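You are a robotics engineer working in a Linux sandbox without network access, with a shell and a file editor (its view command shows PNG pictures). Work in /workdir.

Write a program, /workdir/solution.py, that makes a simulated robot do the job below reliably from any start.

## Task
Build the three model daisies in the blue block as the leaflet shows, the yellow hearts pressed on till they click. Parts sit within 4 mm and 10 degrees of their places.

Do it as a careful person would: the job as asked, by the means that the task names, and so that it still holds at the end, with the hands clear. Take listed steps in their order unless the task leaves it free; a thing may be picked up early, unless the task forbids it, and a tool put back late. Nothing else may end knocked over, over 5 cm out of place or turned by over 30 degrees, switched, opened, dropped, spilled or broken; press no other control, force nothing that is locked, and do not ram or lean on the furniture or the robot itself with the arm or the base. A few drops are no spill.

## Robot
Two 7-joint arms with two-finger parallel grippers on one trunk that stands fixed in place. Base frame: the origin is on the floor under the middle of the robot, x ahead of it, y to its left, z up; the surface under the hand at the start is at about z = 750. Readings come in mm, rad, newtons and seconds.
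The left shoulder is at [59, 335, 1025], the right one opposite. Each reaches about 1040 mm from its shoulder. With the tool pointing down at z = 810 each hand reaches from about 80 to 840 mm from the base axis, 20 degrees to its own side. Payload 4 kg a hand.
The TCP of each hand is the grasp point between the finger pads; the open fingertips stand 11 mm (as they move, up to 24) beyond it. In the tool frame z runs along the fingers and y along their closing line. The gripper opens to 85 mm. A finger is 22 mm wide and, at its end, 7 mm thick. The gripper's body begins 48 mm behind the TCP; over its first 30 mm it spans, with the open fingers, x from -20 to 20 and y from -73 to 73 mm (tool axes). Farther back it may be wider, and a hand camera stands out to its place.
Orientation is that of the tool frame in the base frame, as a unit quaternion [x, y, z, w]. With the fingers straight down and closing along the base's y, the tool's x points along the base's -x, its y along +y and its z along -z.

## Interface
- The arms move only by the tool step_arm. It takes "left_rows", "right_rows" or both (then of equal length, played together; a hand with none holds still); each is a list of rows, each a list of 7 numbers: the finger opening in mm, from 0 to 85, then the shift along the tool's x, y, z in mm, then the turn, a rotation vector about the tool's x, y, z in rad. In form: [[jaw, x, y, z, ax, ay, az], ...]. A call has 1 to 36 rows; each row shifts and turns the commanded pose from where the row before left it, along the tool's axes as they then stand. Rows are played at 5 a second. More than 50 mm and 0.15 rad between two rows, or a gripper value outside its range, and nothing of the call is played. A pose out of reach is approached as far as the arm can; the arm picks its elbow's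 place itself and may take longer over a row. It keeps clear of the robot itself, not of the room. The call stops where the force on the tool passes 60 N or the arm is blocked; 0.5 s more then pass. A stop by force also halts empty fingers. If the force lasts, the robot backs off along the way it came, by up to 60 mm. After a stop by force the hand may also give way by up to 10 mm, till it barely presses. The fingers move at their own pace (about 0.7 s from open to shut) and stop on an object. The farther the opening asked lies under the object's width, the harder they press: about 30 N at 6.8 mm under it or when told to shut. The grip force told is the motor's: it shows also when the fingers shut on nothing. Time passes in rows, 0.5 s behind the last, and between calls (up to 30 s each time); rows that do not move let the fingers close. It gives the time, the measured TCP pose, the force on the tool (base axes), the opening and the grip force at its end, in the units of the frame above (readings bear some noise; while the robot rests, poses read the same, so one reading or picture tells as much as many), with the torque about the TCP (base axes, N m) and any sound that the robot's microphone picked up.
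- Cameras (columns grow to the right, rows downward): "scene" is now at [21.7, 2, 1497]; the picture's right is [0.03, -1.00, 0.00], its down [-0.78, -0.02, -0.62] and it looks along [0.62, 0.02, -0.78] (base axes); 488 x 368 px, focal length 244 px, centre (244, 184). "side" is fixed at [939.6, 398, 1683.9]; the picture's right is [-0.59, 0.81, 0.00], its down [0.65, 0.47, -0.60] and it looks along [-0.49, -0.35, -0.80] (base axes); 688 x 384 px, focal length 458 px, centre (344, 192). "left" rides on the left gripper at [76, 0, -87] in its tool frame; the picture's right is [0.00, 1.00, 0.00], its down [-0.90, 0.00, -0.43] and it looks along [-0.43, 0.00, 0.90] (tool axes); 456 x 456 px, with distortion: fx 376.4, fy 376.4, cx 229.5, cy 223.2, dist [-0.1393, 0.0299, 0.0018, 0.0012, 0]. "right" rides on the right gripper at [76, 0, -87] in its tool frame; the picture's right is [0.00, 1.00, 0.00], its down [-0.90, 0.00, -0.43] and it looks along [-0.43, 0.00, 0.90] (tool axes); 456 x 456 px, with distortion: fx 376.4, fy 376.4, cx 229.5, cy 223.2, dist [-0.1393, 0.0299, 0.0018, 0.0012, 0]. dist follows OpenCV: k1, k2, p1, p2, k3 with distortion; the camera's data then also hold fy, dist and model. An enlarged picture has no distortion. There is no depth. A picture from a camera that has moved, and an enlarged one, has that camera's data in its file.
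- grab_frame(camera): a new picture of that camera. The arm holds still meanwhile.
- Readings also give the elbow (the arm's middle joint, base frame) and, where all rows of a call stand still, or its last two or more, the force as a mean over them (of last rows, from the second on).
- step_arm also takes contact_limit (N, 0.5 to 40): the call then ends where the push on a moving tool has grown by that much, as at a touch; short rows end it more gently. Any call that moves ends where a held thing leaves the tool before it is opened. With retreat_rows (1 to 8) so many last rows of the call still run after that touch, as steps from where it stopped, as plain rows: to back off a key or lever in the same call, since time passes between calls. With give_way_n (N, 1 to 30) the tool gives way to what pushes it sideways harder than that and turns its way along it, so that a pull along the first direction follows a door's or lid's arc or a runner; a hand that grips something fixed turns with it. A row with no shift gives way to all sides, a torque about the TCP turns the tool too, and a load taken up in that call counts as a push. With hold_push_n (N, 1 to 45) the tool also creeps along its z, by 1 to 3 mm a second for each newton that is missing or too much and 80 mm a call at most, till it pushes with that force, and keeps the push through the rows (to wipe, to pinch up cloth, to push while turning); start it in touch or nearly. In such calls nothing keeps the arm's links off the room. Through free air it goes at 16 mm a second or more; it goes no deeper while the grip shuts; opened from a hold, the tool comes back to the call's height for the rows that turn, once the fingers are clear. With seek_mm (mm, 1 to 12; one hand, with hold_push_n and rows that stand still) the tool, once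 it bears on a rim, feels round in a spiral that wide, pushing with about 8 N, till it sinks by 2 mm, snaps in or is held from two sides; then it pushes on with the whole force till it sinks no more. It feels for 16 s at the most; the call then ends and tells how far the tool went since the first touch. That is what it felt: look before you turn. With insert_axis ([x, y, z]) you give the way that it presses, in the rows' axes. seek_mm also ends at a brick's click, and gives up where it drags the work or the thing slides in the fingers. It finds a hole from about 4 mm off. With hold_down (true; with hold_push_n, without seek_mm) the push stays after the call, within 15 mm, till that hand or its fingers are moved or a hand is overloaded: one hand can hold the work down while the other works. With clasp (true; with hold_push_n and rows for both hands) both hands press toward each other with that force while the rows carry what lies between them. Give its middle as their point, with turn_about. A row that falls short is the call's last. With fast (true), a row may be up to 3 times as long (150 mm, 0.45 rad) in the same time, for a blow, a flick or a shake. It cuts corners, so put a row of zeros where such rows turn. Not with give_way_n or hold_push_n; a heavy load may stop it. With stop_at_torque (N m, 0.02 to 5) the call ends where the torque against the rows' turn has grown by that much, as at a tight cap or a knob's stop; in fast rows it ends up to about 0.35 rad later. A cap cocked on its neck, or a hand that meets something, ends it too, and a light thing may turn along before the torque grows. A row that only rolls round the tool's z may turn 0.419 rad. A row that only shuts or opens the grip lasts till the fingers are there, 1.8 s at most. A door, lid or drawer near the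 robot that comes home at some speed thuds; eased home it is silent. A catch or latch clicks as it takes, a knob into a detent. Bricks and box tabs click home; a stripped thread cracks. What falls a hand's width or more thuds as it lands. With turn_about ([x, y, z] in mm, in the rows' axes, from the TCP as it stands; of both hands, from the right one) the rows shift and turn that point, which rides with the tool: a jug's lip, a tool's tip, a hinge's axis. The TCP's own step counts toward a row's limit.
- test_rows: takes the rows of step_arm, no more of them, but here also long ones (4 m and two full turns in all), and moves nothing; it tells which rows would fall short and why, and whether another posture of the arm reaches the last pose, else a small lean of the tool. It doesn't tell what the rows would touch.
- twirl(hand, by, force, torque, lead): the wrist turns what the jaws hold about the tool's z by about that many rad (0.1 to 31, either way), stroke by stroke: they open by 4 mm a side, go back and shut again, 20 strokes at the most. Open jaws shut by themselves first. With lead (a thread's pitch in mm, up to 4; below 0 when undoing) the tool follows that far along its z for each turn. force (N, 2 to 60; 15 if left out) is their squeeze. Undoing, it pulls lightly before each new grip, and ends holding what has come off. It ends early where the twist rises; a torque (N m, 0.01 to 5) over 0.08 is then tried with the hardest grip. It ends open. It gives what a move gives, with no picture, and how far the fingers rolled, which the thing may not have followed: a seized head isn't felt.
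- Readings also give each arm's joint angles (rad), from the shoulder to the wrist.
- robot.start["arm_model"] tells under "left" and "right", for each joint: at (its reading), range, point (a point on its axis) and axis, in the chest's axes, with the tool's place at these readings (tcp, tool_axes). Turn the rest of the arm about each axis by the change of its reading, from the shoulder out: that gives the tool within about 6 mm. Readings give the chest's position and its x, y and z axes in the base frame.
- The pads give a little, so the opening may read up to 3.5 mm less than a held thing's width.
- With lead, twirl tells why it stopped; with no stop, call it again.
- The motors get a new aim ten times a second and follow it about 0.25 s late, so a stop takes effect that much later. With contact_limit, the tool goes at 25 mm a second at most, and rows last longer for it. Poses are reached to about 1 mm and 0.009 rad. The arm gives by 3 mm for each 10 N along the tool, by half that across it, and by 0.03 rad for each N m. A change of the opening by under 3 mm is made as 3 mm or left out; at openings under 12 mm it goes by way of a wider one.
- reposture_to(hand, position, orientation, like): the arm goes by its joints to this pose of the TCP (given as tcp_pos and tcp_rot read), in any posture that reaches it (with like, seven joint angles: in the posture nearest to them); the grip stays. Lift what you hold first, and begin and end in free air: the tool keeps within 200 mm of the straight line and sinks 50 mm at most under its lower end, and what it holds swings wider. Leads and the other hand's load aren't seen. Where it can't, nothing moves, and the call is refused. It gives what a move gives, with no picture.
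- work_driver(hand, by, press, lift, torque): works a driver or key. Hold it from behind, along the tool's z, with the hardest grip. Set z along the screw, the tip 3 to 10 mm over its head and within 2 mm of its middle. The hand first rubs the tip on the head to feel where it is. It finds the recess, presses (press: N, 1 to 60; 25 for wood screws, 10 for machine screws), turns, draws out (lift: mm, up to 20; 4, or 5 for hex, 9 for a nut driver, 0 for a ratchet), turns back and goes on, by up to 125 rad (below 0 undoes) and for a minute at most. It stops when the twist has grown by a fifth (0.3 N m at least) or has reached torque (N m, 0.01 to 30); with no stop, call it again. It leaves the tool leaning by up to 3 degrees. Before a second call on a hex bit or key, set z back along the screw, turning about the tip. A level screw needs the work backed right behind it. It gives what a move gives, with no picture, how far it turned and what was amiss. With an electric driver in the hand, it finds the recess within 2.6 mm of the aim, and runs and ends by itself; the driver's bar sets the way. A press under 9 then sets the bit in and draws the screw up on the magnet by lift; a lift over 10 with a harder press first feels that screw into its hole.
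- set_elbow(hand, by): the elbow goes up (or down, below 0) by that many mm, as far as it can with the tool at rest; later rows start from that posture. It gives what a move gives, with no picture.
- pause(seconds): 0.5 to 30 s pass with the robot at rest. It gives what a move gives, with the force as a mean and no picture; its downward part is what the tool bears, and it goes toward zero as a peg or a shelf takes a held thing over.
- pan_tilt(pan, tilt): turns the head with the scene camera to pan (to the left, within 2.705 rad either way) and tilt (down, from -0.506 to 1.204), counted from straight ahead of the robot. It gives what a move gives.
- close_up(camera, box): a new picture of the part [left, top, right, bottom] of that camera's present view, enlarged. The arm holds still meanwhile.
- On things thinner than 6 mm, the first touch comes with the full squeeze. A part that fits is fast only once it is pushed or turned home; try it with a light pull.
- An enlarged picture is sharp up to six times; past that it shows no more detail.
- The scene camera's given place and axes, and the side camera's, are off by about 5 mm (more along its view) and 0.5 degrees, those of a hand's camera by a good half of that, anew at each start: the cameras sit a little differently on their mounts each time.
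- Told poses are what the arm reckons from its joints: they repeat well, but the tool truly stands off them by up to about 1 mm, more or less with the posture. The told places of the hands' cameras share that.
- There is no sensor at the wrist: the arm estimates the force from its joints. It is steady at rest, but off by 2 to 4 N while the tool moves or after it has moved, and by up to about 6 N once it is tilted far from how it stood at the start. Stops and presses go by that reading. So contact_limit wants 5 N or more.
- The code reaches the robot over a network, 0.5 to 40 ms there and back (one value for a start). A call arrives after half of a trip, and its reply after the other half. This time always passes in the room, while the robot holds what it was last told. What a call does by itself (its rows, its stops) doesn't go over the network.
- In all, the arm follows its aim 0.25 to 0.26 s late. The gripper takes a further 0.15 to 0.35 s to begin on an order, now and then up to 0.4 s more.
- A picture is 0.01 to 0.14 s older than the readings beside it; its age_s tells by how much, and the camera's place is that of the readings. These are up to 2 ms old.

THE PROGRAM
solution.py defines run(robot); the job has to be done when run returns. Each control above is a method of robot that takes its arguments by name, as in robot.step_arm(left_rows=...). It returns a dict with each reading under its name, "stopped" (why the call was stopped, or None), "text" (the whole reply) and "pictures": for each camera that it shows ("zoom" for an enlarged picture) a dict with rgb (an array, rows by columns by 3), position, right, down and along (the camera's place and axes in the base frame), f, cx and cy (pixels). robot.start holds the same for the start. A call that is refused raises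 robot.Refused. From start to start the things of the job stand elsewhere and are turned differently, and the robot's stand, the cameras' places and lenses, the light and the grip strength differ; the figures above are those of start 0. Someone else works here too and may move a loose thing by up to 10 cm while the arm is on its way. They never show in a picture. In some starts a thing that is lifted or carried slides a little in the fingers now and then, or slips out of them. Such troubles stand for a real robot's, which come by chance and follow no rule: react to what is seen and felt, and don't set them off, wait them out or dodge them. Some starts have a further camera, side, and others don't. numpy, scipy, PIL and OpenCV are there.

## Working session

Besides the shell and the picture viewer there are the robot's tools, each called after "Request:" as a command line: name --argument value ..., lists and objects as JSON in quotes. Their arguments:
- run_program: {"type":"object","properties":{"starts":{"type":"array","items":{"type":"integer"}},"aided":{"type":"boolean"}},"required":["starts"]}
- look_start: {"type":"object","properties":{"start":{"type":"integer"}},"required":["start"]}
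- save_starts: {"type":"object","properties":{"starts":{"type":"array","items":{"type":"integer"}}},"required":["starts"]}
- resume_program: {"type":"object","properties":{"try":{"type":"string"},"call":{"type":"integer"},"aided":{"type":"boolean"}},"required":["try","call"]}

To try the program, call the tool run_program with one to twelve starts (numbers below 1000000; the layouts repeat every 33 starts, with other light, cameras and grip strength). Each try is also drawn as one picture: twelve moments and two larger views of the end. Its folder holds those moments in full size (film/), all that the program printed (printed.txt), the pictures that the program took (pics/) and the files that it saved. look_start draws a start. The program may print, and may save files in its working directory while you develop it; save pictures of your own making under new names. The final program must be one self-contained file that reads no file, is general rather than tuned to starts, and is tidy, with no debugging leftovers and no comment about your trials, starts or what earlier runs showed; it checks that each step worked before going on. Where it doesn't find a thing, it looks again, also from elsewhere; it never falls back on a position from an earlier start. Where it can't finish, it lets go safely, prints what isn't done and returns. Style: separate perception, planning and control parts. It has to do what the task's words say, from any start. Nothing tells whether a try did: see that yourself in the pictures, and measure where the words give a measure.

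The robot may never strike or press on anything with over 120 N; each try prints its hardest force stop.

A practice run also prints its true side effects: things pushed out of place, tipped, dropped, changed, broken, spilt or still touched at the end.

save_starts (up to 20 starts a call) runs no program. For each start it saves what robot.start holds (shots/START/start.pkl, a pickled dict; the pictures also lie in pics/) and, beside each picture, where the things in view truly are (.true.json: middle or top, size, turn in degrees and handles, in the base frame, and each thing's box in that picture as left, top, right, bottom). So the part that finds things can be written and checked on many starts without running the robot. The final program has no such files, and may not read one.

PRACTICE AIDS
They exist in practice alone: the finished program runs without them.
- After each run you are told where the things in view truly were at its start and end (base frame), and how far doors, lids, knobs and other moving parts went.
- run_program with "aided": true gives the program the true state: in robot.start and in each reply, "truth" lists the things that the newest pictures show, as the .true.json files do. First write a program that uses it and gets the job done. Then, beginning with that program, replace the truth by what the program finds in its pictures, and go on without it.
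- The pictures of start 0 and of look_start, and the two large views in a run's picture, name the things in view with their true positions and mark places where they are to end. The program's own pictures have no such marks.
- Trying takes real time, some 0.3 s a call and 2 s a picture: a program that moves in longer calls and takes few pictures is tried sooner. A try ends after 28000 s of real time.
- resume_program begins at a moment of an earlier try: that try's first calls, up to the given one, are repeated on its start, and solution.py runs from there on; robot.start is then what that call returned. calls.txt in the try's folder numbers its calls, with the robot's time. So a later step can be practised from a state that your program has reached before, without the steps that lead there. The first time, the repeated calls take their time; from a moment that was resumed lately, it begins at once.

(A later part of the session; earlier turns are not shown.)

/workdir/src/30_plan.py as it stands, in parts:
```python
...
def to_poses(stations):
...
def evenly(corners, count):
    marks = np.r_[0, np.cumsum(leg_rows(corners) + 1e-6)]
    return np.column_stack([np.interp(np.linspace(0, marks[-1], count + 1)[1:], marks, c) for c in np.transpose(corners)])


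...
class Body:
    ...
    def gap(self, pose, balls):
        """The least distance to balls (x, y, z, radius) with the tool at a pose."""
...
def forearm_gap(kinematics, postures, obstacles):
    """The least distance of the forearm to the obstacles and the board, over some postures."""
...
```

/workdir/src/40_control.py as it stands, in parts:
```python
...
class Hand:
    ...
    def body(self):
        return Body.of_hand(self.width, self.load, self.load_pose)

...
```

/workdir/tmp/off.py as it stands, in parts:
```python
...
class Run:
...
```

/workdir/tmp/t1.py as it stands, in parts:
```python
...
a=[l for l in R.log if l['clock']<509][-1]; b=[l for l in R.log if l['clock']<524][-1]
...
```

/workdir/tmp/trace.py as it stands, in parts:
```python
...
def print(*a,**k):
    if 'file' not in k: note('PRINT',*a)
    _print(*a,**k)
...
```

```bash
cd /workdir && cat src/10_view.py src/15_survey.py src/20_locate.py
```

```text
# ======================================================================================================
# Perception: pictures, and fitting a shape to their edges
# ======================================================================================================

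COLOURS = {     # from the logarithms of red, green and blue: a measure that is high on the thing, and a clear step in it
    "green": (lambda r, g, b: np.minimum(g - r, g - b), 0.2),
    "yellow": (lambda r, g, b: r - b, 0.35),
    "blue": (lambda r, g, b: b - r, 0.2),
    "white": (lambda r, g, b: b, 0.15),
    "dark": (lambda r, g, b: -g, 0.3),
}


class View:
    """An undistorted picture with its camera. Hidden marks the pixels that the hand itself takes up."""

    def __init__(self, picture, camera=None):
        self.rgb = np.asarray(picture["rgb"])
        self.f = picture["f"]
        self.centre = np.array([picture["cx"], picture["cy"]]) - 0.5
        told = make_pose(np.column_stack([picture[k] for k in ("right", "down", "along")]), picture["position"])
        self.camera = told if camera is None else camera
        self.hidden = np.zeros(self.rgb.shape[:2], np.uint8)
        self._layers = {}

    def layer(self, colour):
        if colour not in self._layers:
            logs = np.log(cv2.GaussianBlur(self.rgb.astype(np.float32), (0, 0), 0.9) + 7)
            self._layers[colour] = COLOURS[colour][0](*logs.transpose(2, 0, 1))
        return self._layers[colour]

    def scale(self, points):
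        """Pixels for each mm at these points."""
        return self.f / np.maximum((np.asarray(points) - self.camera[:3, 3]) @ self.camera[:3, 2], 5.0)

    def project(self, points):
        return self.centre + self.scale(points)[..., None] * ((np.asarray(points) - self.camera[:3, 3]) @ self.camera[:3, :2])

    def rays(self, pixels):
        offsets = (np.asarray(pixels, float) - self.centre) / self.f
        return offsets @ self.camera[:3, :2].T + self.camera[:3, 2]

    def on_plane(self, pixels, z):
        rays = self.rays(pixels)
        return self.camera[:3, 3] + rays * (z - self.camera[2, 3]) / np.minimum(rays[..., 2:], -0.02)

    def cover(self, solids):
        """The mask of convex solids."""
        mask = np.zeros_like(self.hidden)
        for solid in solids:
            cv2.fillConvexPoly(mask, cv2.convexHull(np.int32(self.project(solid) * 8)), 1, shift=3)
        return mask


def sample(image, pixels, outside=None):
    """Values of an image at pixels in an array of shape (rows, columns, 2)."""
    border = cv2.BORDER_REPLICATE if outside is None else cv2.BORDER_CONSTANT
    return cv2.remap(image, np.float32(pixels), None, cv2.INTER_LINEAR, borderMode=border, borderValue=outside or 0)


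def along_polygon(view, corners, spacing):
    """Points along a convex polygon in space, a spacing in pixels apart, and its outward normals in the picture."""
    pixels = view.project(corners)
    order = cv2.convexHull(np.float32(pixels), returnPoints=False)[:, 0]
    order = np.r_[order, order[0]]
    sides = np.diff(pixels[order], axis=0)
    lengths = np.linalg.norm(sides, axis=1) + 1e-9
    marks = np.r_[0, np.cumsum(lengths)]
    places = np.arange(spacing / 2, marks[-1], max(spacing, marks[-1] / 3000))
    index = np.searchsorted(marks, places) - 1
    share = ((places - marks[index]) / lengths[index])[:, None]
    points = (1 - share) * corners[order[index]] + share * corners[order[index + 1]]
    return points, (sides[:, ::-1] * (1, -1) / lengths[:, None])[index]


def expected_edges(shape, pose, view, spacing=4.0):
    """The edges that a shape should show in a view: points, outward normals, the colour within, how ragged."""
    solids = [carry(pose, solid) for solid in shape.solids]
    points, normals = map(np.vstack, zip(*(along_polygon(view, solid, spacing) for solid in solids)))
    covered = view.cover(solids + [carry(pose, screen) for screen in shape.screens])
    edges = [(points, normals, shape.colour, shape.ragged, covered | view.hidden)]
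    for corners, facing in shape.marks:
        if unit(view.camera[:3, 3] - carry(pose, corners.mean(0))) @ pose[:3, :3] @ facing > 0.3:
            edges.append((*along_polygon(view, carry(pose, corners), spacing / 2), "dark", 0.0, view.hidden))
    for points, normals, colour, slack, blocked in edges:
        if len(points):
            free = sample(blocked, [view.project(points) + 2.5 * normals], outside=1)[0] == 0
            if free.any():
                yield points[free], normals[free], colour, slack


def find_edges(view, points, normals, colour, reach):
    """For each expected edge point: how many mm farther out the edge truly is, and how clear it is (0 to 1)."""
    scale = view.scale(points)[:, None]
    step = max(0.75, reach * np.median(scale) / 16)
    count, gap = int(np.ceil(reach * np.median(scale) / step)) + 1, max(1, round(2 / step))
    offsets = np.arange(-count - gap, count + gap + 1) * step
    pixels = view.project(points)[:, None] + offsets[:, None] * normals[:, None]
    profile, hidden = sample(view.layer(colour), pixels), sample(view.hidden, pixels, outside=1)
    fall = (profile[:, :-2 * gap] - profile[:, 2 * gap:]) * ((hidden[:, :-2 * gap] | hidden[:, 2 * gap:]) == 0)
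    offsets = offsets[gap:-gap]
    peaks = fall[:, 1:-1] * (fall[:, 1:-1] >= np.maximum(fall[:, :-2], fall[:, 2:]))
    rows, best = np.arange(len(points)), 1 + np.argmax(peaks * (1 - 0.5 * (offsets[1:-1] / offsets[-1]) ** 2), axis=1)
    before, peak, after = (fall[rows, best + k] for k in (-1, 0, 1))
    nudge = np.clip((after - before) / np.maximum(2 * (2 * peak - before - after), 1e-6), -0.5, 0.5)
    clarity = np.clip(1.3 * peak / COLOURS[colour][1] - 0.3, 0, 1) * (peak >= np.maximum(before, after))
    return (offsets[best] + nudge * step) / scale[:, 0], clarity


def freedom(turns=(), shifts=()):
    """The ways in which a pose may give: axes with degrees, and directions with mm, that it is likely to be off by."""
    return np.array([np.r_[unit(axis) * np.radians(size), 0, 0, 0] for axis, size in turns]
                    + [np.r_[0, 0, 0, unit(way) * size] for way, size in shifts]).T


def fit(sights, pose, pivot, ways, reaches):
    """Move a thing from a first pose till its edges lie on those seen, which are sought within each reach in turn.

    Sights are pairs of a shape and a view. Blur and gloss let each outline seem a little too wide or too narrow,
    so its swell is fitted along with the pose.
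    """
    amounts, fitted = np.zeros(ways.shape[1]), pose
    for reach in np.repeat(reaches, 2):
        slopes, swells, misses, clarities, slacks = [], [], [], [], []
        for shape, view in sights:
            for points, normals, colour, slack in expected_edges(shape, fitted, view):
                miss, clarity = find_edges(view, points, normals, colour, reach + 1.5 * slack)
                aside = ((view.project(points) - view.centre) * normals).sum(1, keepdims=True) / view.f
                push = normals @ view.camera[:3, :2].T - aside * view.camera[:3, 2]
                slopes.append(np.c_[np.cross(points - pivot - ways[3:] @ amounts, push), push] @ ways)
                swells.append(np.full((len(miss), 1), shape.swell))
                misses.append(miss)
                clarities.append(clarity)
                slacks.append(np.full(len(miss), slack))
        if not slopes:
            break
        slopes, misses, clarities, slacks = map(np.concatenate, (slopes, misses, clarities, slacks))
        slopes, so_far = np.c_[slopes, block_diag(*swells)], np.r_[amounts, np.zeros(len(swells))]
        change = np.zeros_like(so_far)
        for strictness in (1.0, 0.5, 0.3):
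            left = (misses - slopes @ change) / (strictness * reach + slacks)
            weights = clarities / (1 + left ** 2) ** 2 / (0.7 + slacks) ** 2
            change = np.linalg.solve(slopes.T @ (weights[:, None] * slopes) + np.eye(len(so_far)),
                                     slopes.T @ (weights * misses) - so_far)
        amounts = amounts + change[:len(amounts)]
        fitted = moved(turned(pose, Rotation.from_rotvec(ways[:3] @ amounts).as_matrix(), pivot), ways[3:] @ amounts)
    return fitted


def support(sights, pose):
    """How well the views bear out a pose: about the share of its outline that is seen, more if its marks show too.

    The ends of a long thing count as much as its sides, and a short stretch of outline for less than a long one.
    """
    outlines, marks = [], []
    for shape, view in sights:
        tolerance = max(0.7, shape.swell)
        for points, normals, colour, slack in expected_edges(shape, pose, view):
            miss, clarity = find_edges(view, points, normals, colour, 1.5 * (tolerance + slack))
            miss = miss - np.clip(np.median(miss), -shape.swell, shape.swell)
            agreement = clarity * np.exp(-(miss / (tolerance + 1.7 * slack)) ** 2)
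            if colour == "dark":
                marks.append(agreement.mean())
            else:
                seen = np.linalg.det(normals.T @ (agreement[:, None] * normals) + 0.5 * np.eye(2))
                expected = np.linalg.det(normals.T @ normals + 1.5 * np.eye(2))
                outlines.append(np.sqrt(seen / expected) * min(1.0, len(miss) / (0.5 * len(miss) + 25)))
    if not outlines:
        return 0.0
    return np.prod(outlines) ** (1 / len(outlines)) + 0.25 * np.sum(np.array(marks) - 0.2) / len(sights)


def best_fit(sights, poses, middle, ways, reaches, keep=3):
    """The best fit from several first poses, and its support. Middle is the point of the thing that it turns about."""
    for stage in (reaches[:-1], reaches[-1:]):
        poses = [fit(sights, pose, carry(pose, middle), ways, stage) for pose in poses]
        poses = sorted(poses, key=lambda pose: -support(sights, pose))[:keep]
    return poses[0], support(sights, poses[0])


# ======================================================================================================
# Perception: what lies where on the table
# ======================================================================================================

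WORK_AREA = np.array([[130.0, -620.0], [900.0, 620.0]])


class Overhead:
    """Views laid out on a plane just over the board, one pixel to the mm; rows run along x, columns along y."""

    def __init__(self, views, area, masked=()):
        self.corner = np.r_[np.round(area[0]), BOARD_Z + 4]
        points = self.corner + np.stack([*np.indices(np.int32(area[1] - area[0])), np.zeros(np.int32(area[1] - area[0]))], 2)
        rgb, inset = np.full(points.shape, 120, np.uint8), np.zeros(points.shape[:2])
        for view in views:
            pixels = view.project(points)
            hidden = cv2.dilate(view.cover(masked) | view.hidden, np.ones((7, 7)))
            margin = np.minimum(pixels, np.array(hidden.shape[::-1]) - 1 - pixels).min(2) * (sample(hidden, pixels) == 0)
            smooth = cv2.GaussianBlur(view.rgb, (0, 0), 0.35 * max(1.0, view.scale(points.mean((0, 1)))))
            rgb[margin > inset] = sample(smooth, pixels)[margin > inset]
            inset = np.maximum(inset, margin)
        self.seen = inset > 0
        self.red, self.green, self.blue = np.log(cv2.GaussianBlur(rgb.astype(np.float32), (0, 0), 0.7) + 7).transpose(2, 0, 1)

    def blobs(self, mask, least_area, opening=2):
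        """The connected patches of a mask as arrays of points, the largest first."""
        mask = cv2.morphologyEx(np.uint8(mask & self.seen), cv2.MORPH_OPEN, np.ones((opening, opening)))
        count, labels, stats, _ = cv2.connectedComponentsWithStats(mask)
        large = sorted((i for i in range(1, count) if stats[i, 4] >= least_area), key=lambda i: -stats[i, 4])
        return [self.corner + np.pad(np.argwhere(labels == i), ((0, 0), (0, 1))) for i in large]


def bounding_box(points):
    """The tightest rectangle round points on a level: its pose, with x along it, its length and its width."""
    centre, (length, width), angle = cv2.minAreaRect(np.float32(points[:, :2]))
    if length < width:
        length, width, angle = width, length, angle + 90
    return make_pose(turn(UP, angle % 180), (*centre, points[0, 2])), length, width


def slide_into_place(part, views, reaches, give=12.0, twist=5.0):
    """Fit a thing that stands flat."""
    ways = freedom([(UP, twist)], [((1, 0, 0), give), ((0, 1, 0), give)])
    part.pose = fit([(part.shape, view) for view in views], part.pose, part.middle, ways, reaches)


def spot_block(overhead, views):
    blueness = overhead.blue - overhead.red
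    for least in (0.2, 0.1, 0.3):
        for blob in overhead.blobs((blueness > least) & (overhead.blue > overhead.green), 9000, 5):
            pose, length, width = bounding_box(blob)
            if 220 < length < 275 and 70 < width < 125:
                sight = unit(pose[:3, 3] - views[0].camera[:3, 3])
                block = Part(BLOCK, make_pose(pose[:3, :3], pose[:3, 3] + sight * 16 / sight[2]))
                block.pose[2, 3] = BOARD_Z
                slide_into_place(block, views, (12, 6, 3))
                return block
    return None


def spot_board(overhead, block):
    """The wooden board round the block."""
    warmth = overhead.red - overhead.blue
    row, column = np.int32(block.middle - overhead.corner)[:2]
    around = warmth[max(0, row - 150):row + 30, max(0, column - 230):column + 230]
    wood = np.percentile(around, 60)
    for blob in overhead.blobs((warmth > wood - 0.2) & (warmth < wood + 0.5), 40000, 9):
        if np.linalg.norm(blob - block.middle, axis=1).min() < 110:
            pose, length, width = bounding_box(blob)
            solid = grid((-length / 2, length / 2), (-width / 2, width / 2), (0, BOARD_Z - TABLE_Z))
            return Part(Shape("board", "yellow", [solid]), make_pose(pose[:3, :3], (*pose[:2, 3], TABLE_Z))), wood
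    return None, wood


def spot_leaflet(overhead, views, board, wood):
    """The leaflet, by its foot: the largest pale patch on the board."""
    pale = (np.abs(overhead.red - overhead.blue - wood + 0.45) < 0.22) & overhead.seen
    points = carry(inverse(board.pose), overhead.corner + np.pad(np.argwhere(pale), ((0, 0), (0, 1))))
    pale[pale] = np.all(np.abs(points[:, :2]) < board.shape.bounds[1][:2] - 12, axis=1)
    blobs = overhead.blobs(cv2.morphologyEx(np.uint8(pale), cv2.MORPH_CLOSE, np.ones((9, 9))) > 0, 6000, 5)
    if not blobs:
        return None
    along, back = carry(inverse(board.pose), blobs[0])[:, :2].T * [[1], [-1]]
    rows = np.round(back - back.min()).astype(int)
    foot = back.min() + np.argmax(np.bincount(rows) > 150)
    ends = np.percentile(along[(back > foot) & (back < foot + 15)], (0, 100))
    leaflet = Part(LEAFLET, board.pose @ make_pose(None, (ends.mean(), -foot, BOARD_Z - TABLE_Z)))
    slide_into_place(leaflet, views, (10, 5, 3))
    return leaflet


def lying(shape, middle, yaw):
    """A part as it most likely lies: a stem on its rests, anything else upright."""
    rotation = turn(UP, yaw) @ turn((0, 1, 0), 90 if shape in STEMS else 0)
    height = REST_HEIGHT if shape in STEMS else shape.height / 2
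    return Part(shape, make_pose(rotation, (*middle[:2], BOARD_Z + height) - rotation @ shape.middle))


def stem_in(blob, axis, eye):
    """The stem whose shaft, without the thin peg, makes this blob."""
    along = (blob - blob.mean(0)) @ axis
    widths = np.convolve(np.bincount(np.int32(along - along.min())), np.ones(5), "same")
    ends = along.min() + np.flatnonzero(widths > 0.68 * np.median(widths))[[0, -1]]
    middle = blob.mean(0) + ends.mean() * axis
    nearer = (BOARD_Z + REST_HEIGHT - middle[2]) / (eye[2] - middle[2])
    shape = min(STEMS, key=lambda stem: abs(stem.height - CALYX.seat - np.ptp(ends) * (1 - nearer)))
    return lying(shape, middle + nearer * (eye - middle), azimuth(axis))


def spot_coloured(overhead, eye):
    """The green and yellow parts on an overhead map that was seen from the place eye."""
    red, green, blue = overhead.red, overhead.green, overhead.blue
    parts = []
    for blob in overhead.blobs(np.minimum(green - red, green - blue) > 0.2, 70):
        pose, length, width = bounding_box(blob)
        axis = np.linalg.svd(blob - blob.mean(0), full_matrices=False)[2][0]
        if length > 100 and len(blob) < 11.5 * length:
            parts.append(stem_in(blob, axis, eye))
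        elif length > 38 and len(blob) > 250:
            parts.append(lying(LEAF, blob.mean(0), azimuth(axis)))
        elif length <= 38 and width > 8:
            parts.append(lying(CALYX, pose[:3, 3], 0))
    for blob in overhead.blobs((green - blue > 0.9) & (red > green), 130, 4):
        if len(blob) < 1300:
            parts.append(lying(HEART, blob.mean(0), 0))
    return parts


def spot_rings(overhead):
    """Pale discs with the lines of petals in them, the clearest first."""
    rows, columns = np.indices((81, 81)) - 40
    radius, sector = np.hypot(rows, columns), np.int32(np.arctan2(rows, columns) % (2 * np.pi) / (np.pi / 4))

    def mean(image, where):
        return cv2.filter2D(np.float32(image), -1, np.float32(where / where.sum()))

    inner = mean(overhead.blue, radius < 20)
    steps = np.sort([inner - mean(overhead.blue, (radius > 33) & (radius < 38) & (sector == k)) for k in range(8)], axis=0)
    grain = mean(np.abs(overhead.blue - cv2.GaussianBlur(overhead.blue, (0, 0), 2.5)), radius < 17)
    tint = mean(np.abs(overhead.red - overhead.blue) + np.abs(overhead.red - overhead.green), radius < 20)
    score = np.minimum(steps[1] + 0.5 * steps[2:5].mean(0), 20 * grain) * (tint < 0.42) * (mean(overhead.seen, radius < 22) > 0.97)
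    ranking = cv2.GaussianBlur(np.float32(score + steps.mean(0)), (0, 0), 3) * (score > 0.12)
    parts = []
    while ranking.max() > 0.25 and len(parts) < 4:
        row, column = np.unravel_index(ranking.argmax(), ranking.shape)
        parts.append(lying(RING, overhead.corner + (row, column, 0), 0))
        cv2.circle(ranking, (int(column), int(row)), 42, 0, -1)
    return parts


def spot_parts(views, masked, block):
    """The loose parts, roughly placed. Those that show in front of the block's top lie on it."""
    overhead, eye = Overhead(views, WORK_AREA, masked), np.mean([view.camera[:3, 3] for view in views], axis=0)
    parts = spot_coloured(overhead, eye) + spot_rings(overhead)
    for part in parts:
        rise = (eye - part.middle) * (BLOCK.height + BOARD_Z - part.lowest) / (eye - part.middle)[2]
        if np.all(np.abs(carry(inverse(block.pose), part.middle + rise)[:2]) < BLOCK.bounds[1][:2]):
            part.pose = moved(part.pose, rise)
    return parts


# ======================================================================================================
# Perception: close looks
# ======================================================================================================

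PAD_FACES = {0.0: (0.78, 5.83, -13.0, 21.45), 40.0: (22.06, 27.28, -14.47, 19.77)}    # by opening: y from, to, z from, to


def camera_mount(views):
    """How a hand's camera truly sits, and the support for it, from views of the pads in the tool's frame, by opening."""
    sights = []
    for opening, (inner, outer, back, tip) in PAD_FACES.items():
        faces, tips = ([grid([PAD_HALF], (side * inner, side * outer), z) for side in (1, -1)]
                       for z in ((back, tip - 3), (tip - 2.5, tip)))
        sights.append((Shape("pads", "white", faces, marks=[(end, (1, 0, 0)) for end in tips]), views[opening]))
    eye, across = CAMERA_MOUNT[:3, 3], CAMERA_MOUNT[:3, :2]
    starts = [make_pose(None, across @ shift) for shift in grid(*[span(-7, 7, 3.5)] * 2)]
    pose = best_fit(sights[:1], starts, eye, freedom((), [(way, 4) for way in across.T]), (2.5, 1.2))[0]
    ways = freedom([(axis, 0.35) for axis in np.eye(3)], [(way, 4) for way in np.eye(3)])
    pose = fit(sights, fit(sights[:1], pose, eye, ways, (1.0,)), eye, ways, (1.0, 0.6, 0.4))
    return inverse(pose) @ CAMERA_MOUNT, support(sights, pose)


def shifts(*sizes):
    """Freedom to shift by so many mm along the base's x, y and z, as far as sizes are given."""
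    return list(zip(np.eye(3), sizes))


def locate_block(guess, views, reaches):
    """The block's pose near a guess, or None."""
    ways = freedom([(UP, 3)], shifts(6, 6))
    pose, share = best_fit([(BLOCK, view) for view in views], [guess.pose], BLOCK.middle, ways, reaches)
    return pose if share > 0.2 else None


def resting_rotations(part):
    """The ways in which a part may have come to rest."""
    shape, rotation = part.shape, part.pose[:3, :3]
    if shape in STEMS:
        return [rotation, turn(UP, 180) @ rotation]
    if shape is LEAF:
        return [turn(UP, azimuth(rotation[:, 0])) @ turn((1, 0, 0), roll) for roll in (0, 180, 90, -90)]
    tipped = [] if shape is RING else [turn(heading(yaw), tilt) for yaw in range(0, 360, 30) for tilt in (80, 115)]
    return [np.eye(3), turn((1, 0, 0), 180)] + tipped


def levelled(part, views):
    """The part laid exactly flat where it lies nearly so, and turned about its axis so that its y is level."""
    shape, rotation = part.shape, part.pose[:3, :3]
    rest = min((0, 90, 180), key=lambda tilt: abs(tilt - part.tilt))
    is_flat = abs(rest - part.tilt) < (7 if shape in (CALYX, HEART) else 5) and shape not in STEMS
    if shape.is_round:
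        rotation = turn(UP, azimuth(rotation[:, 2])) @ turn((0, 1, 0), rest if is_flat else part.tilt)
    elif is_flat and rest != 90:
        rotation = swing(rotation[:, 2], UP * np.sign(rotation[2, 2])) @ rotation
    pose = make_pose(rotation, part.middle - rotation @ shape.middle)
    if is_flat:
        ways = freedom([(UP, 3)] if rest == 90 or not shape.is_round else [], shifts(8, 8, 8))
        pose = fit([(shape, view) for view in views], pose, part.middle, ways, (1.2, 0.8))
    return Part(shape, pose)


def locate_part(guess, views):
    """The part near a guess, from views from above and from the side, or None."""
    shape, rotations = guess.shape, resting_rotations(guess)
    sights = [(shape, view) for view in views]
    ways = freedom([(axis, 15) for axis in np.eye(3)], shifts(8, 8, 8))

    def poses(middles, rotations):
        return [make_pose(rotation, middle - rotation @ shape.middle) for middle in middles for rotation in rotations]

    pose, _ = best_fit(sights, poses([guess.middle, guess.middle - 11 * UP], rotations[:2]), shape.middle, ways, (8, 4, 2))
    pose, share = best_fit(sights, [pose] + poses([carry(pose, shape.middle)], rotations), shape.middle, ways, (3, 1.6, 0.9), 5)
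    part = levelled(Part(shape, pose), views)
    if share < 0.4 or not TABLE_Z - 6 < part.lowest < BOARD_Z + 45:
        return None
    floors = np.array([TABLE_Z, BOARD_Z] + [BOARD_Z + REST_HEIGHT - 6] * (shape in STEMS)) - part.lowest
    if np.abs(floors).min() < 3.5:
        part.pose = moved(part.pose, floors[np.abs(floors).argmin()] * UP)
        slide_into_place(part, views[:1], (1.5, 0.9), twist=0.5)
    return part


def relocate(part, view):
    """A lying part's pose as the hand over it sees it, or None if it isn't there."""
    ways = freedom([] if part.shape.is_round else [(UP, 3)], shifts(2, 2))
    pose, share = best_fit([(part.shape, view)], [part.pose], part.shape.middle, ways, (3, 1.6, 0.9))
    return pose if share > 0.35 else None


def board_edge(board, part, views):
    """Obstacles for the board near a part that lies beside it or over its edge."""
    if part.lowest > BOARD_Z - 4:
        return np.zeros((0, 4))
    board = Part(board.shape, board.pose)
    slide_into_place(board, views, (10, 5, 2.5, 1.2), twist=0.3)
    half = board.shape.bounds[1] - 2
    points = grid(span(-half[0], half[0], 4), span(-half[1], half[1], 4), half[2:])
    points = carry(board.pose, points)
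    return balls(points[np.linalg.norm(points - part.middle, axis=1) < 60 + part.shape.height / 2], 2)


def locate_load(shape, tool, load_pose, view):
    """A held part's pose in the tool's frame, and the support for it. It can slide, swivel and roll between the pads."""
    sights, (across, closing, along) = [(shape, view)], tool[:3, :3].T
    pose = tool @ load_pose
    grip = carry(inverse(load_pose), PAD_MIDDLE) * UP
    turns = [(across, 0.5), (along, 0.5)] + ([] if shape.is_round else [(pose[:3, 2], 5)])
    starts = spun(pose, (0,) if shape.is_round else (0, -6, 6))
    sight = unit(carry(pose, grip) - view.camera[:3, 3])
    ways = freedom(turns + [(closing, 0.6)], [(np.cross(closing, sight), 1.5), (closing, 0.6), (sight, 0.2)])
    steady = best_fit(sights, starts, grip, ways, (2.5, 1.4, 0.8))
    if steady[1] > 0.7:
        return inverse(tool) @ steady[0], steady[1]
    starts = [moved(turned(pose, turn(closing, swivel), carry(pose, grip)), slide * way) for swivel in (0, -8, 8, -18, 18, -32, 32)
              for way in (pose[:3, 2], np.cross(closing, pose[:3, 2])) for slide in (0, -5, 5)]
    ways = freedom(turns + [(closing, 5)], [(across, 3), (closing, 0.6), (along, 3)])
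    slipped = best_fit(sights, starts, grip, ways, (3, 1.6, 0.8))
    pose, share = slipped if slipped[1] > steady[1] + 0.15 else steady
    return inverse(tool) @ pose, share


def crown(daisy):
    """What shows in green of an unfinished daisy from above, in its stem's frame."""
    stem, last = daisy.stem, daisy.parts[-1].shape
    if last is RING:
        return Shape("tip", "green", [lathe((2, RING.height - RING.seat), (2, -2), (1.1, 0)) + stem.height * UP])
    solids = [stem.solids[-1], CALYX.solids[0] + (stem.height - CALYX.seat) * UP] if last is CALYX else stem.solids
    leaves = [carry(inverse(daisy.parts[0].pose) @ leaf.pose, solid) for leaf in daisy.parts[1:2] for solid in LEAF.solids]
    return Shape("tip", "green", solids, screens=swollen(leaves, 1.5))


def locate_stem(daisy, foot, view):
    """The pose of a stem that leans any way in its hole, or None."""
    starts = [change @ daisy.parts[0].pose for change in daisy.leanings(foot, 3.5)]
    ways = freedom([(axis, 1.5) for axis in np.eye(3)[:2]], shifts(1.2, 1.2))
    pose, share = best_fit([(crown(daisy), view)], starts, np.zeros(3), ways, (2.2, 1.2, 0.7))
    return pose if share > 0.4 else None


def locate_fitted(part, daisy, foot, views):
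    """The pose of a part that was put on a daisy, or None."""
    shape, sights = part.shape, [(part.shape, view) for view in views]
    turns = [(axis, 1.5) for axis in np.eye(3)[:2]] + ([] if shape.is_round else [(UP, 8)])
    ways = freedom(turns, shifts(4, 4, 4))
    starts = [moved(change @ part.pose, rise * UP) for change in daisy.leanings(foot, 7) for rise in (0, 7)]
    pose, share = best_fit(sights, starts, shape.middle, ways, (4, 2, 1))
    if share < 0.6 and not shape.is_round:
        starts = [pose, *spun(daisy.leaning(foot, foot + UP) @ part.pose, range(0, 180, 12))]
        pose, share = best_fit(sights, starts, shape.middle, ways, (7, 4, 2, 1))
    return pose if share > 0.4 else None
```

```bash
cd /workdir && cat tmp/off.py tmp/trace.py tmp/tr.sh tmp/ed.py tmp/show.py tmp/t2.py; cat tmp/t1.py; ls runs; nproc; free -g
```

```text
# offline helpers
import sys,pickle,json,time,glob; sys.path.insert(0,'/workdir'); sys.path.insert(0,'/workdir/tmp')
exec(''.join(open(f).read() for f in sorted(glob.glob('/workdir/src/[0-9]*.py'))))
from mont import mont
exec(open('/workdir/tmp/truth.py').read())
np.set_printoptions(precision=2,suppress=True,linewidth=200)
SH={s.name:s for s in STEMS+FITTINGS+(BLOCK,)}
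def load(run): return pickle.load(open(f'/workdir/runs/{run}/rec.pkl','rb'))
def mkview(r,mount=None):
    cam=r['camera'] if mount is None else r['tool']@mount
    v=View(dict(rgb=r['rgb'],f=r['f'],cx=r['centre'][0]+.5,cy=r['centre'][1]+.5,right=cam[:3,0],down=cam[:3,1],along=cam[:3,2],position=cam[:3,3]))
    if 'hidden' in r: v.hidden=r['hidden']
    return v
def draw(v,shape,pose,gain=1.0,img=None,k=2,col=(255,0,255)):
    im=cv2.resize(np.uint8(np.clip(v.rgb*gain,0,255)),None,fx=k,fy=k,interpolation=cv2.INTER_CUBIC) if img is None else img
    if img is None and v.hidden.any():
        for c in cv2.findContours(v.hidden,cv2.RETR_LIST,cv2.CHAIN_APPROX_NONE)[0]: cv2.polylines(im,[c*k],True,(255,128,0),1)
    for P,N,c,_ in expected_edges(shape,pose,v):
        for p in v.project(P): cv2.circle(im,tuple(np.int32(((p+.5)*k-.5)*8)),8,col if c!='dark' else (0,255,255),-1,shift=3)
    return im
def true_near(r,shape,near):
    c=[p for p in map(truth_part,r['truth'] or []) if p and p.shape is shape]
    return min(c,key=lambda p:np.linalg.norm(p.middle-near)) if c else None
def mounts(run):
    import os
    f=f'/workdir/runs/{run}/mounts.pkl'
    if not os.path.exists(f):
        R=load(run); out={}
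        for side in ('left','right'):
            rs=[r for r in R if r['tag']=='fingers' and r['side']==side]
            out[side]=camera_mount({o:mkview(dict(r,tool=np.eye(4)),CAMERA_MOUNT) for o,r in zip((0.0,40.0),rs)})
        pickle.dump(out,open(f,'wb'))
    return pickle.load(open(f,'rb'))
def handview(r,M):
    v=mkview(r,M[r['side']])
    v.hidden=v.cover([carry(r['tool'],grid(*zip(*b))) for b in finger_boxes(r['width'])+HAND_BOXES[:1]])
    return v
class Run:
    def __init__(s,name):
        s.dir=f'/workdir/runs/{name}'; s.rec=load(name); s.fits=pickle.load(open(s.dir+'/fits.pkl','rb')); s.log=pickle.load(open(s.dir+'/log.pkl','rb'))
    def view(s,i):
        r=dict(s.rec[i]); r['rgb']=cv2.imdecode(r['rgb'],-1); r['hidden']=cv2.imdecode(r['hidden'],-1); return mkview(r)
    def shape(s,i):
        f=s.fits[i]
        return f.get('obj') or SH.get(f['shape']) or Shape('tip','green',f['solids'],screens=f.get('screens',()))
    def views(s,i): return [s.view(j) for j in s.fits[i]['views']]
    def pics(s,i,gain=1.3,k=1,both=True):
        f=s.fits[i]; out=[]
        for v in s.views(i):
            im=draw(v,s.shape(i),f['before'],gain,k=k,col=(0,128,255))
            if f['after'] is not None: im=draw(v,s.shape(i),f['after'],img=im if both else None,gain=gain,k=k)
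            cv2.putText(im,f"{i} {f['name']} {f['shares'][-1]:.2f}",(4,14),0,.5,(255,255,0),1); out.append(im)
        return out
def sheet(ims,name,cols=3,size=None):
    if size: ims=[cv2.resize(i,(size,size),interpolation=cv2.INTER_AREA) for i in ims]
    h,w=max(i.shape[0] for i in ims),max(i.shape[1] for i in ims); rows=-(-len(ims)//cols)
    o=np.zeros((rows*h,cols*w,3),np.uint8)
    for n,i in enumerate(ims): o[n//cols*h:n//cols*h+i.shape[0],n%cols*w:n%cols*w+i.shape[1]]=i
    cv2.imwrite(f'/workdir/tmp/{name}.png',o[...,::-1])
class FakeLink:
    def __init__(s,start=0): s.readings=dict(pickle.load(open(f'/workdir/shots/{start}/start.pkl','rb')))
def run_scene(R,clock):
    """Scene from a run's head views and located parts, as at a clock."""
    sc=Scene(); views=[R.view(i) for i,r in enumerate(R.rec) if r.get('head') and r['clock']<40]
    ov=Overhead(views,WORK_AREA); seen=spot_block(ov,views)
    blk=[f for f in R.fits if f['name']=='locate_block'][0]['after']; sc.move_block(blk)
    for v in views: v.camera=moved(v.camera,sc.block.middle-seen.middle)
    ov=Overhead(views,WORK_AREA); sc.board,wood=spot_board(ov,sc.block); sc.leaflet=spot_leaflet(ov,views,sc.board,wood)
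    T=max((r for r in R.rec if r.get('head') and r['clock']<=clock+15),key=lambda r:(round(r['clock']/20),len(r['truth'])))['truth']
    for t in sorted(T,key=lambda t:'stem' not in t['name']):
        p=truth_part(t)
        if p is None or p.shape is BLOCK: continue
        if p.middle[2]<800:
            sc.loose.append(p)
            if p.shape in STEMS: sc.fixtures[p.shape.name]=rest_balls(p)
    return sc
def build_to(sc,n,stems=True):
    """Give each daisy its first n parts (list or int)."""
    for d,k in zip(sc.daisies,[n]*3 if isinstance(n,int) else n):
        d.parts=[Part(d.stem,sc.hole(d))][:k]
        for s in FITTINGS[:max(0,k-1)]: d.parts.append(Part(s,d.seat(s)))
        if k: sc.loose=[p for p in sc.loose if p.shape is not d.stem]
def parked(start=0):
    L=FakeLink(start); hands=[Hand(L,s) for s in ('left','right')]
    for h in hands:
        p=h.kinematics.forward(PARK_JOINTS[None])[0][0]; h.aim=p
        L.readings.update({f'{h.side}_joint angles':PARK_JOINTS,f'{h.side}_tcp_pos':p[:3,3],f'{h.side}_tcp_rot':Rotation.from_matrix(p[:3,:3]).as_quat()})
    return hands

# ---------------- dev tracing (not part of the final program)
import pickle, traceback, time, functools, sys
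exec(open('/workdir/tmp/truth.py').read())
np.set_printoptions(precision=1,suppress=True,linewidth=200)
REC=[]; LOG=[]; OUT=open('trace.txt','w'); CTX=[]; STATE={}
def note(*a):
    print('%6.1f'%STATE.get('clock',0),'  '*len(CTX)+' '.join(str(x) for x in a),file=OUT,flush=True)
_print=print
def print(*a,**k):
    if 'file' not in k: note('PRINT',*a)
    _print(*a,**k)
_call=Link.call
def call(self,name,**a):
    r=_call(self,name,**a); STATE['clock']=r.get('clock',STATE.get('clock',0)); STATE['n']=STATE.get('n',0)+1
    if r.get('truth'): STATE['truth']=r['truth']['things'] if isinstance(r['truth'],dict) else r['truth']
    extra=[l for l in r['text'].split('\n') if l.startswith('heard') or 'leant' in l]
    if r.get('stopped') and 'as much as' not in r['stopped']: extra.append(r['stopped'])
    if extra: note('TEXT',extra)
    return r
Link.call=call
_play=Hand.play
def play(self,poses,**o):
    try: r=_play(self,poses,**o); return r
    finally: LOG.append(dict(n=STATE['n'],clock=STATE['clock'],side=self.side,ctx=tuple(CTX),aim=self.aim,pose=self.pose,joints=self.joints,force=self._reading('force'),o=o,rows=len(poses)))
Hand.play=play
_feel=Hand.feel
def feel(self,goal,limit,shift=2.5):
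    r=_feel(self,goal,limit,shift)
    if CTX and CTX[-1] in ('slide_home','press') and shift<3 or r: note('feel','TOUCH' if r else 'free','off',self.pose[:3,3]-goal[:3,3],'F',self._reading('force'))
    return r
Hand.feel=feel
def keep(v,hand=None,**k):
    REC.append(dict(tag=CTX[-1] if CTX else '',ctx=tuple(CTX),clock=STATE['clock'],side=hand and hand.side,rgb=cv2.imencode('.png',v.rgb)[1],f=v.f,centre=v.centre,camera=v.camera,hidden=cv2.imencode('.png',v.hidden)[1],tool=hand and hand.pose,width=hand and hand.width,truth=STATE.get('truth'),**k)); v.rec=len(REC)-1; return v
_view=Hand.view
Hand.view=lambda self,*a,**k: keep(_view(self,*a,**k),self)
_hv=Crew.head_views
Crew.head_views=lambda self,e: [keep(v,head=True) for v in _hv(self,e)]
def brief(x):
    if isinstance(x,Part): return f'{x.shape.name}@{x.middle}'
    if isinstance(x,(Shape,)): return x.name
    if isinstance(x,Daisy): return x.stem.name.split()[0]
    if isinstance(x,Hand): return x.side
    if isinstance(x,Transfer): u=x.load_pose[:3,2]; return f'{x.hand.side} cost {x.cost:.1f} tilt {np.degrees(np.arctan2(u[0],-u[2])):.0f}'
    if isinstance(x,(bool,float,np.floating,np.bool_)): return f'{x:.2f}' if isinstance(x,float) else str(x)
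    return ''
def wrap(cls,*names):
    for name in names:
        def w(self,*a,_f=getattr(cls,name),_n=name,**k):
            if not _n.startswith(('check','line','slide')) and (_n!='grip' or 'true_up' in CTX): note(_n,*map(brief,a),f'#{STATE.get("n",0)}' if _n in('add','true_up') else '')
            CTX.append(_n)
            try:
                r=_f(self,*a,**k)
                if _n in('slide_home','confirm','true_up'): note('->',brief(r))
                return r
            finally: CTX.pop()
        setattr(cls,name,w)
wrap(Builder,'add','pick','set_down','line_up','slide_home','fit','press','confirm','recover','true_up','grip')
wrap(Lookout,'calibrate','survey','_inspect','check_part','check_load','check_place','check_fitted')
_bf=best_fit
def best_fit(*a,**k):
    r=_bf(*a,**k); STATE.setdefault('shares',[]).append(r[1]); return r
def verr(shape,pose):
    if not STATE.get('truth') or pose is None: return ''
    c=carry(pose,shape.height/2*UP); T=[t for t in STATE['truth'] if (truth_part(t) or Part(None,None)).shape is shape]
    if not T: return ''
    t=min(T,key=lambda t:np.linalg.norm(t['centre']-c)); return f"| err {c-t['centre']} ttilt {t['tilt']}"
FITS=[]
def logged(name,describe):
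    f=globals()[name]
    def w(*a):
        STATE['shares']=[]; r=f(*a); shape,before,after,views=describe(r,*a)
        FITS.append(dict(name=name,clock=STATE['clock'],shape=shape.name,solids=shape.solids if shape.name=='tip' else None,screens=shape.screens,before=before,after=after,views=[v.rec for v in views],shares=STATE['shares']))
        ref=shape.middle if name!='locate_stem' else shape.points[:,2].max()*UP
        note(name,'s',' '.join('%.2f'%s for s in STATE['shares']),'NONE' if after is None else f'd {carry(after,ref)-carry(before,ref)} turn {np.degrees(Rotation.from_matrix(after[:3,:3]@before[:3,:3].T).magnitude()):.1f} tilt {angle_between(after[:3,2],UP):.1f}',verr(shape,after),f'[{len(FITS)-1}]')
        return r
    globals()[name]=w
logged('locate_part',lambda r,g,vs:(g.shape,g.pose,r and r.pose,vs))
logged('locate_block',lambda r,g,vs,re:(BLOCK,g.pose,r,vs))
logged('relocate',lambda r,p,v:(p.shape,p.pose,r,[v]))
logged('locate_load',lambda r,sh,tool,lp,v:(sh,tool@lp,tool@r[0],[v]))
logged('locate_stem',lambda r,d,h,v:(crown(d),d.parts[0].pose,r,[v]))
logged('locate_fitted',lambda r,p,d,f,vs:(p.shape,p.pose,r,vs))
_sp=spot_parts
def spot_parts(*a):
    r=_sp(*a); note('spotted',' '.join(f'{p.shape.name[:3]}({p.middle[0]:.0f},{p.middle[1]:.0f})' for p in r)); return r
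_cm=camera_mount
def camera_mount(v):
    r=_cm(v); note('mount',r[0][:3,3]-CAMERA_MOUNT[:3,3],'%.2f'%r[1]); return r
_push=Hand.push
def push(self,g):
    _push(self,g); STATE['push']=(self.pose-g)[:3,3]; note('push',(self.pose-g)[:3,3],'F',self.force)
Hand.push=push
_take=Hand.take
def take(self,*a):
    _take(self,*a); note('width',self.width)
Hand.take=take
_run=run
def run(robot):
    try: _run(robot)
    except Exception: traceback.print_exc(); note(traceback.format_exc())
    pickle.dump(LOG,open('log.pkl','wb')); pickle.dump(REC,open('rec.pkl','wb')); pickle.dump(FITS,open('fits.pkl','wb'))
#!/bin/bash
# tr.sh RUN [from] [to]: compact trace
sed 's/  */ /g; s/\[ /[/g; s/ \]/]/g; s/locate_//; s/ttilt /t/' /workdir/runs/$1/trace.txt | grep -v "spotted\|mount\|calibrate\|_inspect\|-> True" | awk -v a=${2:-0} -v b=${3:-99999} '$1>=a && $1<=b' | cut -c1-130
def sub(p,a,b,new):
    p='/workdir/src/'+p+'.py'; s=open(p).read(); i=s.index(a); j=s.index(b,i) if b else len(s); open(p,'w').write(s[:i]+new+s[j:])
def rep(p,a,b):
    p='/workdir/src/'+p+'.py'; s=open(p).read(); assert a in s,(p,a); open(p,'w').write(s.replace(a,b))
exec(open('/workdir/tmp/off.py').read())
R=Run(sys.argv[1]); ims=sum((R.pics(int(i)) for i in sys.argv[2:]),[])
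sheet(ims,'show',3)
exec(open('/workdir/tmp/off.py').read())
R=Run(sys.argv[1]); a,b=map(float,sys.argv[2:4]); names=sys.argv[4:]
for l in R.log:
    if a<=l['clock']<=b: print('%.1f'%l['clock'],l['side'][0],l['ctx'][-1] if l['ctx'] else '',l['rows'],l['pose'][:3,3].round(1),'z',l['pose'][:3,2],'F',l['force'])
last=None
for r in R.rec:
    if a<=r['clock']<=b and r['truth']:
        s=' | '.join(f"{t['name'].split()[-1]} {np.array(t['centre'])} t{t['tilt']}" for t in r['truth'] if any(n in t['name'] for n in names))
        if s!=last: print('%.1f'%r['clock'],r['tag'],s)
        last=s
exec(open('/workdir/tmp/off.py').read())
R=Run('014_start16'); sc=run_scene(R,510); build_to(sc,[3,2,2]); hands=parked(16); h=hands[0]
a=[l for l in R.log if l['clock']<509][-1]; b=[l for l in R.log if l['clock']<524][-1]
sc.loose=[p for p in sc.loose if p.shape is not LEAF and np.linalg.norm(p.middle[:2]-a['pose'][:2,3])>20]
obs=np.vstack([sc.obstacles(),arm_balls(hands[1].kinematics,PARK_JOINTS)]); body=Body.of_hand(17)
s,g=to_station(a['aim']),to_station(b['aim']); print(s,g,a['joints'],b['joints'])
r=find_route(h.kinematics,a['joints'],a['aim'],b['aim'],body,obs); print(r)
route=np.array([s,near_twist(g,s[5])]); P,e=h.kinematics.follow(a['joints'],to_poses(evenly(route,10))[None]); print(P[0],e)
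import collections
for name in ('014_start0','014_start16','014_start9'):
    R=Run(name); print(name,[round(l['clock']) for l in R.log if 'line_up' in l['ctx'] and abs(l['pose'][1,3])>540 and l['rows']>5], 'max z',[round(l['pose'][2,3]) for l in R.log if 'line_up' in l['ctx']][:0])
002_start0
003_start0
004_start0
005_start0
006_start0
007_start0
008_start0
009_start14
010_start0
010_start12
010_start18
010_start19
010_start4
010_start9
011_start14
011_start16
012_start0
012_start16
013_start0
013_start16
014_start0
014_start14
014_start16
014_start4
014_start6
014_start9
015_start16
016_start16
017_start16
018_start0
019_start0
020_start16
021_start0
022_start0
022_start14
022_start9
2
               total        used        free      shared  buff/cache   available
Mem:               3           0           3           0           0           3
Swap:              0           0           0
```

```bash
cd /workdir && cat >> tmp/t1.py <<'E'
R=Run('014_start16')
for l in R.log:
    if 495<l['clock']<530: print('%.1f'%l['clock'],l['side'][0],l['ctx'][-1] if l['ctx'] else '',l['rows'],l['pose'][:3,3].round(1),'z',l['pose'][:3,2],l['joints'])
print('forearm',[round(forearm_gap(h.kinematics,p[None],obs)) for p in P[0]], forearm_gap(h.kinematics,a['joints'][None],obs))
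print([round(body.gap(p,obs)) for p in to_poses(evenly(route,10))])
E
python3 tmp/t1.py; tmp/tr.sh 014_start16 490 535
```

```text
[448.19 260.37 835.26   0.58  -0.01  -1.58] [ 501.37 -170.87  983.26    0.15   -0.53   -2.88] [ 1.22  0.99  1.15  1.85 -0.4   0.96 -1.55] [ 0.99  0.83 -0.23  0.95  0.73  1.34 -1.57]
None
[[ 1.28  0.95  1.14  1.8  -0.37  1.   -1.52]
 [ 1.33  0.91  1.13  1.74 -0.35  1.02 -1.48]
 [ 1.38  0.88  1.1   1.68 -0.33  1.05 -1.45]
 [ 1.41  0.86  1.08  1.61 -0.31  1.07 -1.41]
 [ 1.43  0.84  1.05  1.53 -0.29  1.09 -1.36]
 [ 1.45  0.84  1.02  1.44 -0.27  1.11 -1.31]
 [ 1.46  0.85  0.99  1.34 -0.26  1.13 -1.26]
 [ 1.46  0.86  0.97  1.24 -0.24  1.16 -1.21]
 [ 1.45  0.89  0.94  1.12 -0.22  1.18 -1.15]
 [ 1.44  0.92  0.91  0.98 -0.2   1.22 -1.09]] [[1. 1. 1. 1. 1. 1. 1. 1. 1. 1.]]
014_start0 [] max z []
014_start16 [514] max z []
014_start9 [] max z []
496.7 l _inspect 15 [460.2 283.9 856.8] z [-0.25 -0.44 -0.86] [ 0.18  0.74  0.59  1.7  -0.73  1.36 -0.31]
500.5 l grip 12 [447.2 260.8 826.4] z [ 0.01  0.54 -0.84] [ 1.22  1.01  1.15  1.85 -0.41  0.94 -1.55]
501.9 l grip 4 [448.1 260.3 812.5] z [ 0.    0.54 -0.84] [ 1.21  1.03  1.12  1.86 -0.43  0.92 -1.55]
503.0 l grip 3 [448.1 260.1 802.2] z [ 0.    0.54 -0.84] [ 1.2   1.05  1.1   1.86 -0.45  0.9  -1.55]
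504.5 l grip 5 [448.3 259.9 788.6] z [ 0.    0.54 -0.84] [ 1.19  1.07  1.08  1.86 -0.47  0.88 -1.55]
506.7 l grip 3 [448.5 259.8 789. ] z [ 0.    0.54 -0.84] [ 1.19  1.07  1.08  1.86 -0.47  0.88 -1.55]
508.4 l pick 6 [447.7 260.1 834. ] z [ 0.    0.54 -0.84] [ 1.22  0.99  1.15  1.85 -0.4   0.96 -1.55]
513.6 l line_up 17 [ 349.8  550.5 1089.7] z [-0. -0. -1.] [-0.01  0.14  0.76  1.6  -0.1   1.44  0.87]
514.8 l line_up 3 [ 349.8  550.4 1089.7] z [ 0. -0. -1.] [-0.01  0.14  0.76  1.6  -0.1   1.44  0.87]
516.0 l line_up 4 [ 348.6  548.6 1091.8] z [ 0. -0. -1.] [-0.01  0.13  0.76  1.6  -0.09  1.45  0.88]
523.1 l line_up 20 [ 501.9 -171.   984.5] z [ 0.5   0.14 -0.85] [ 0.99  0.83 -0.23  0.95  0.73  1.34 -1.57]
527.7 l survey 20 [ 349.3  548.8 1092.2] z [ 0.01 -0.   -1.  ] [-0.41  0.12  0.29  1.59 -0.04  1.44  0.79]
forearm [54, 35, 21, 10, 2, -4, -6, -6, -4, 1] 78.1206434090594
[40, 40, 40, 40, 40, 31, 22, 27, 30, 34]
 496.7 part s 0.95 0.94 d [-4. -3.5 0.] turn 149.5 tilt 0.0 | err [-0.5 0.5 -0.5] t0 [46]
 496.7 pick calyx@[447.5 265.5 767.5] left cost 1.7 tilt 33 
 500.5 relocate s 1.14 d [0.7 -0.6 0.] turn 0.0 tilt 0.0 | err [0.2 -0. -0.5] t0 [47]
 506.7 width 16.8
 508.4 load s 0.89 d [0. 0.8 -0.1] turn 0.1 tilt 0.4 | err [0.7 -0.2 -0.2] t0 [48]
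 508.4 fit left medium 
 518.5 TEXT ['heard: thud', 'stopped (left hand): the held thing left the tool; the commanded pose is now the measured one']
 523.1 TEXT ['heard: thud, thud']
 523.1 PRINT Trying again: the calyx isn't in the left hand
 523.1 recover 
 523.1 survey 
```

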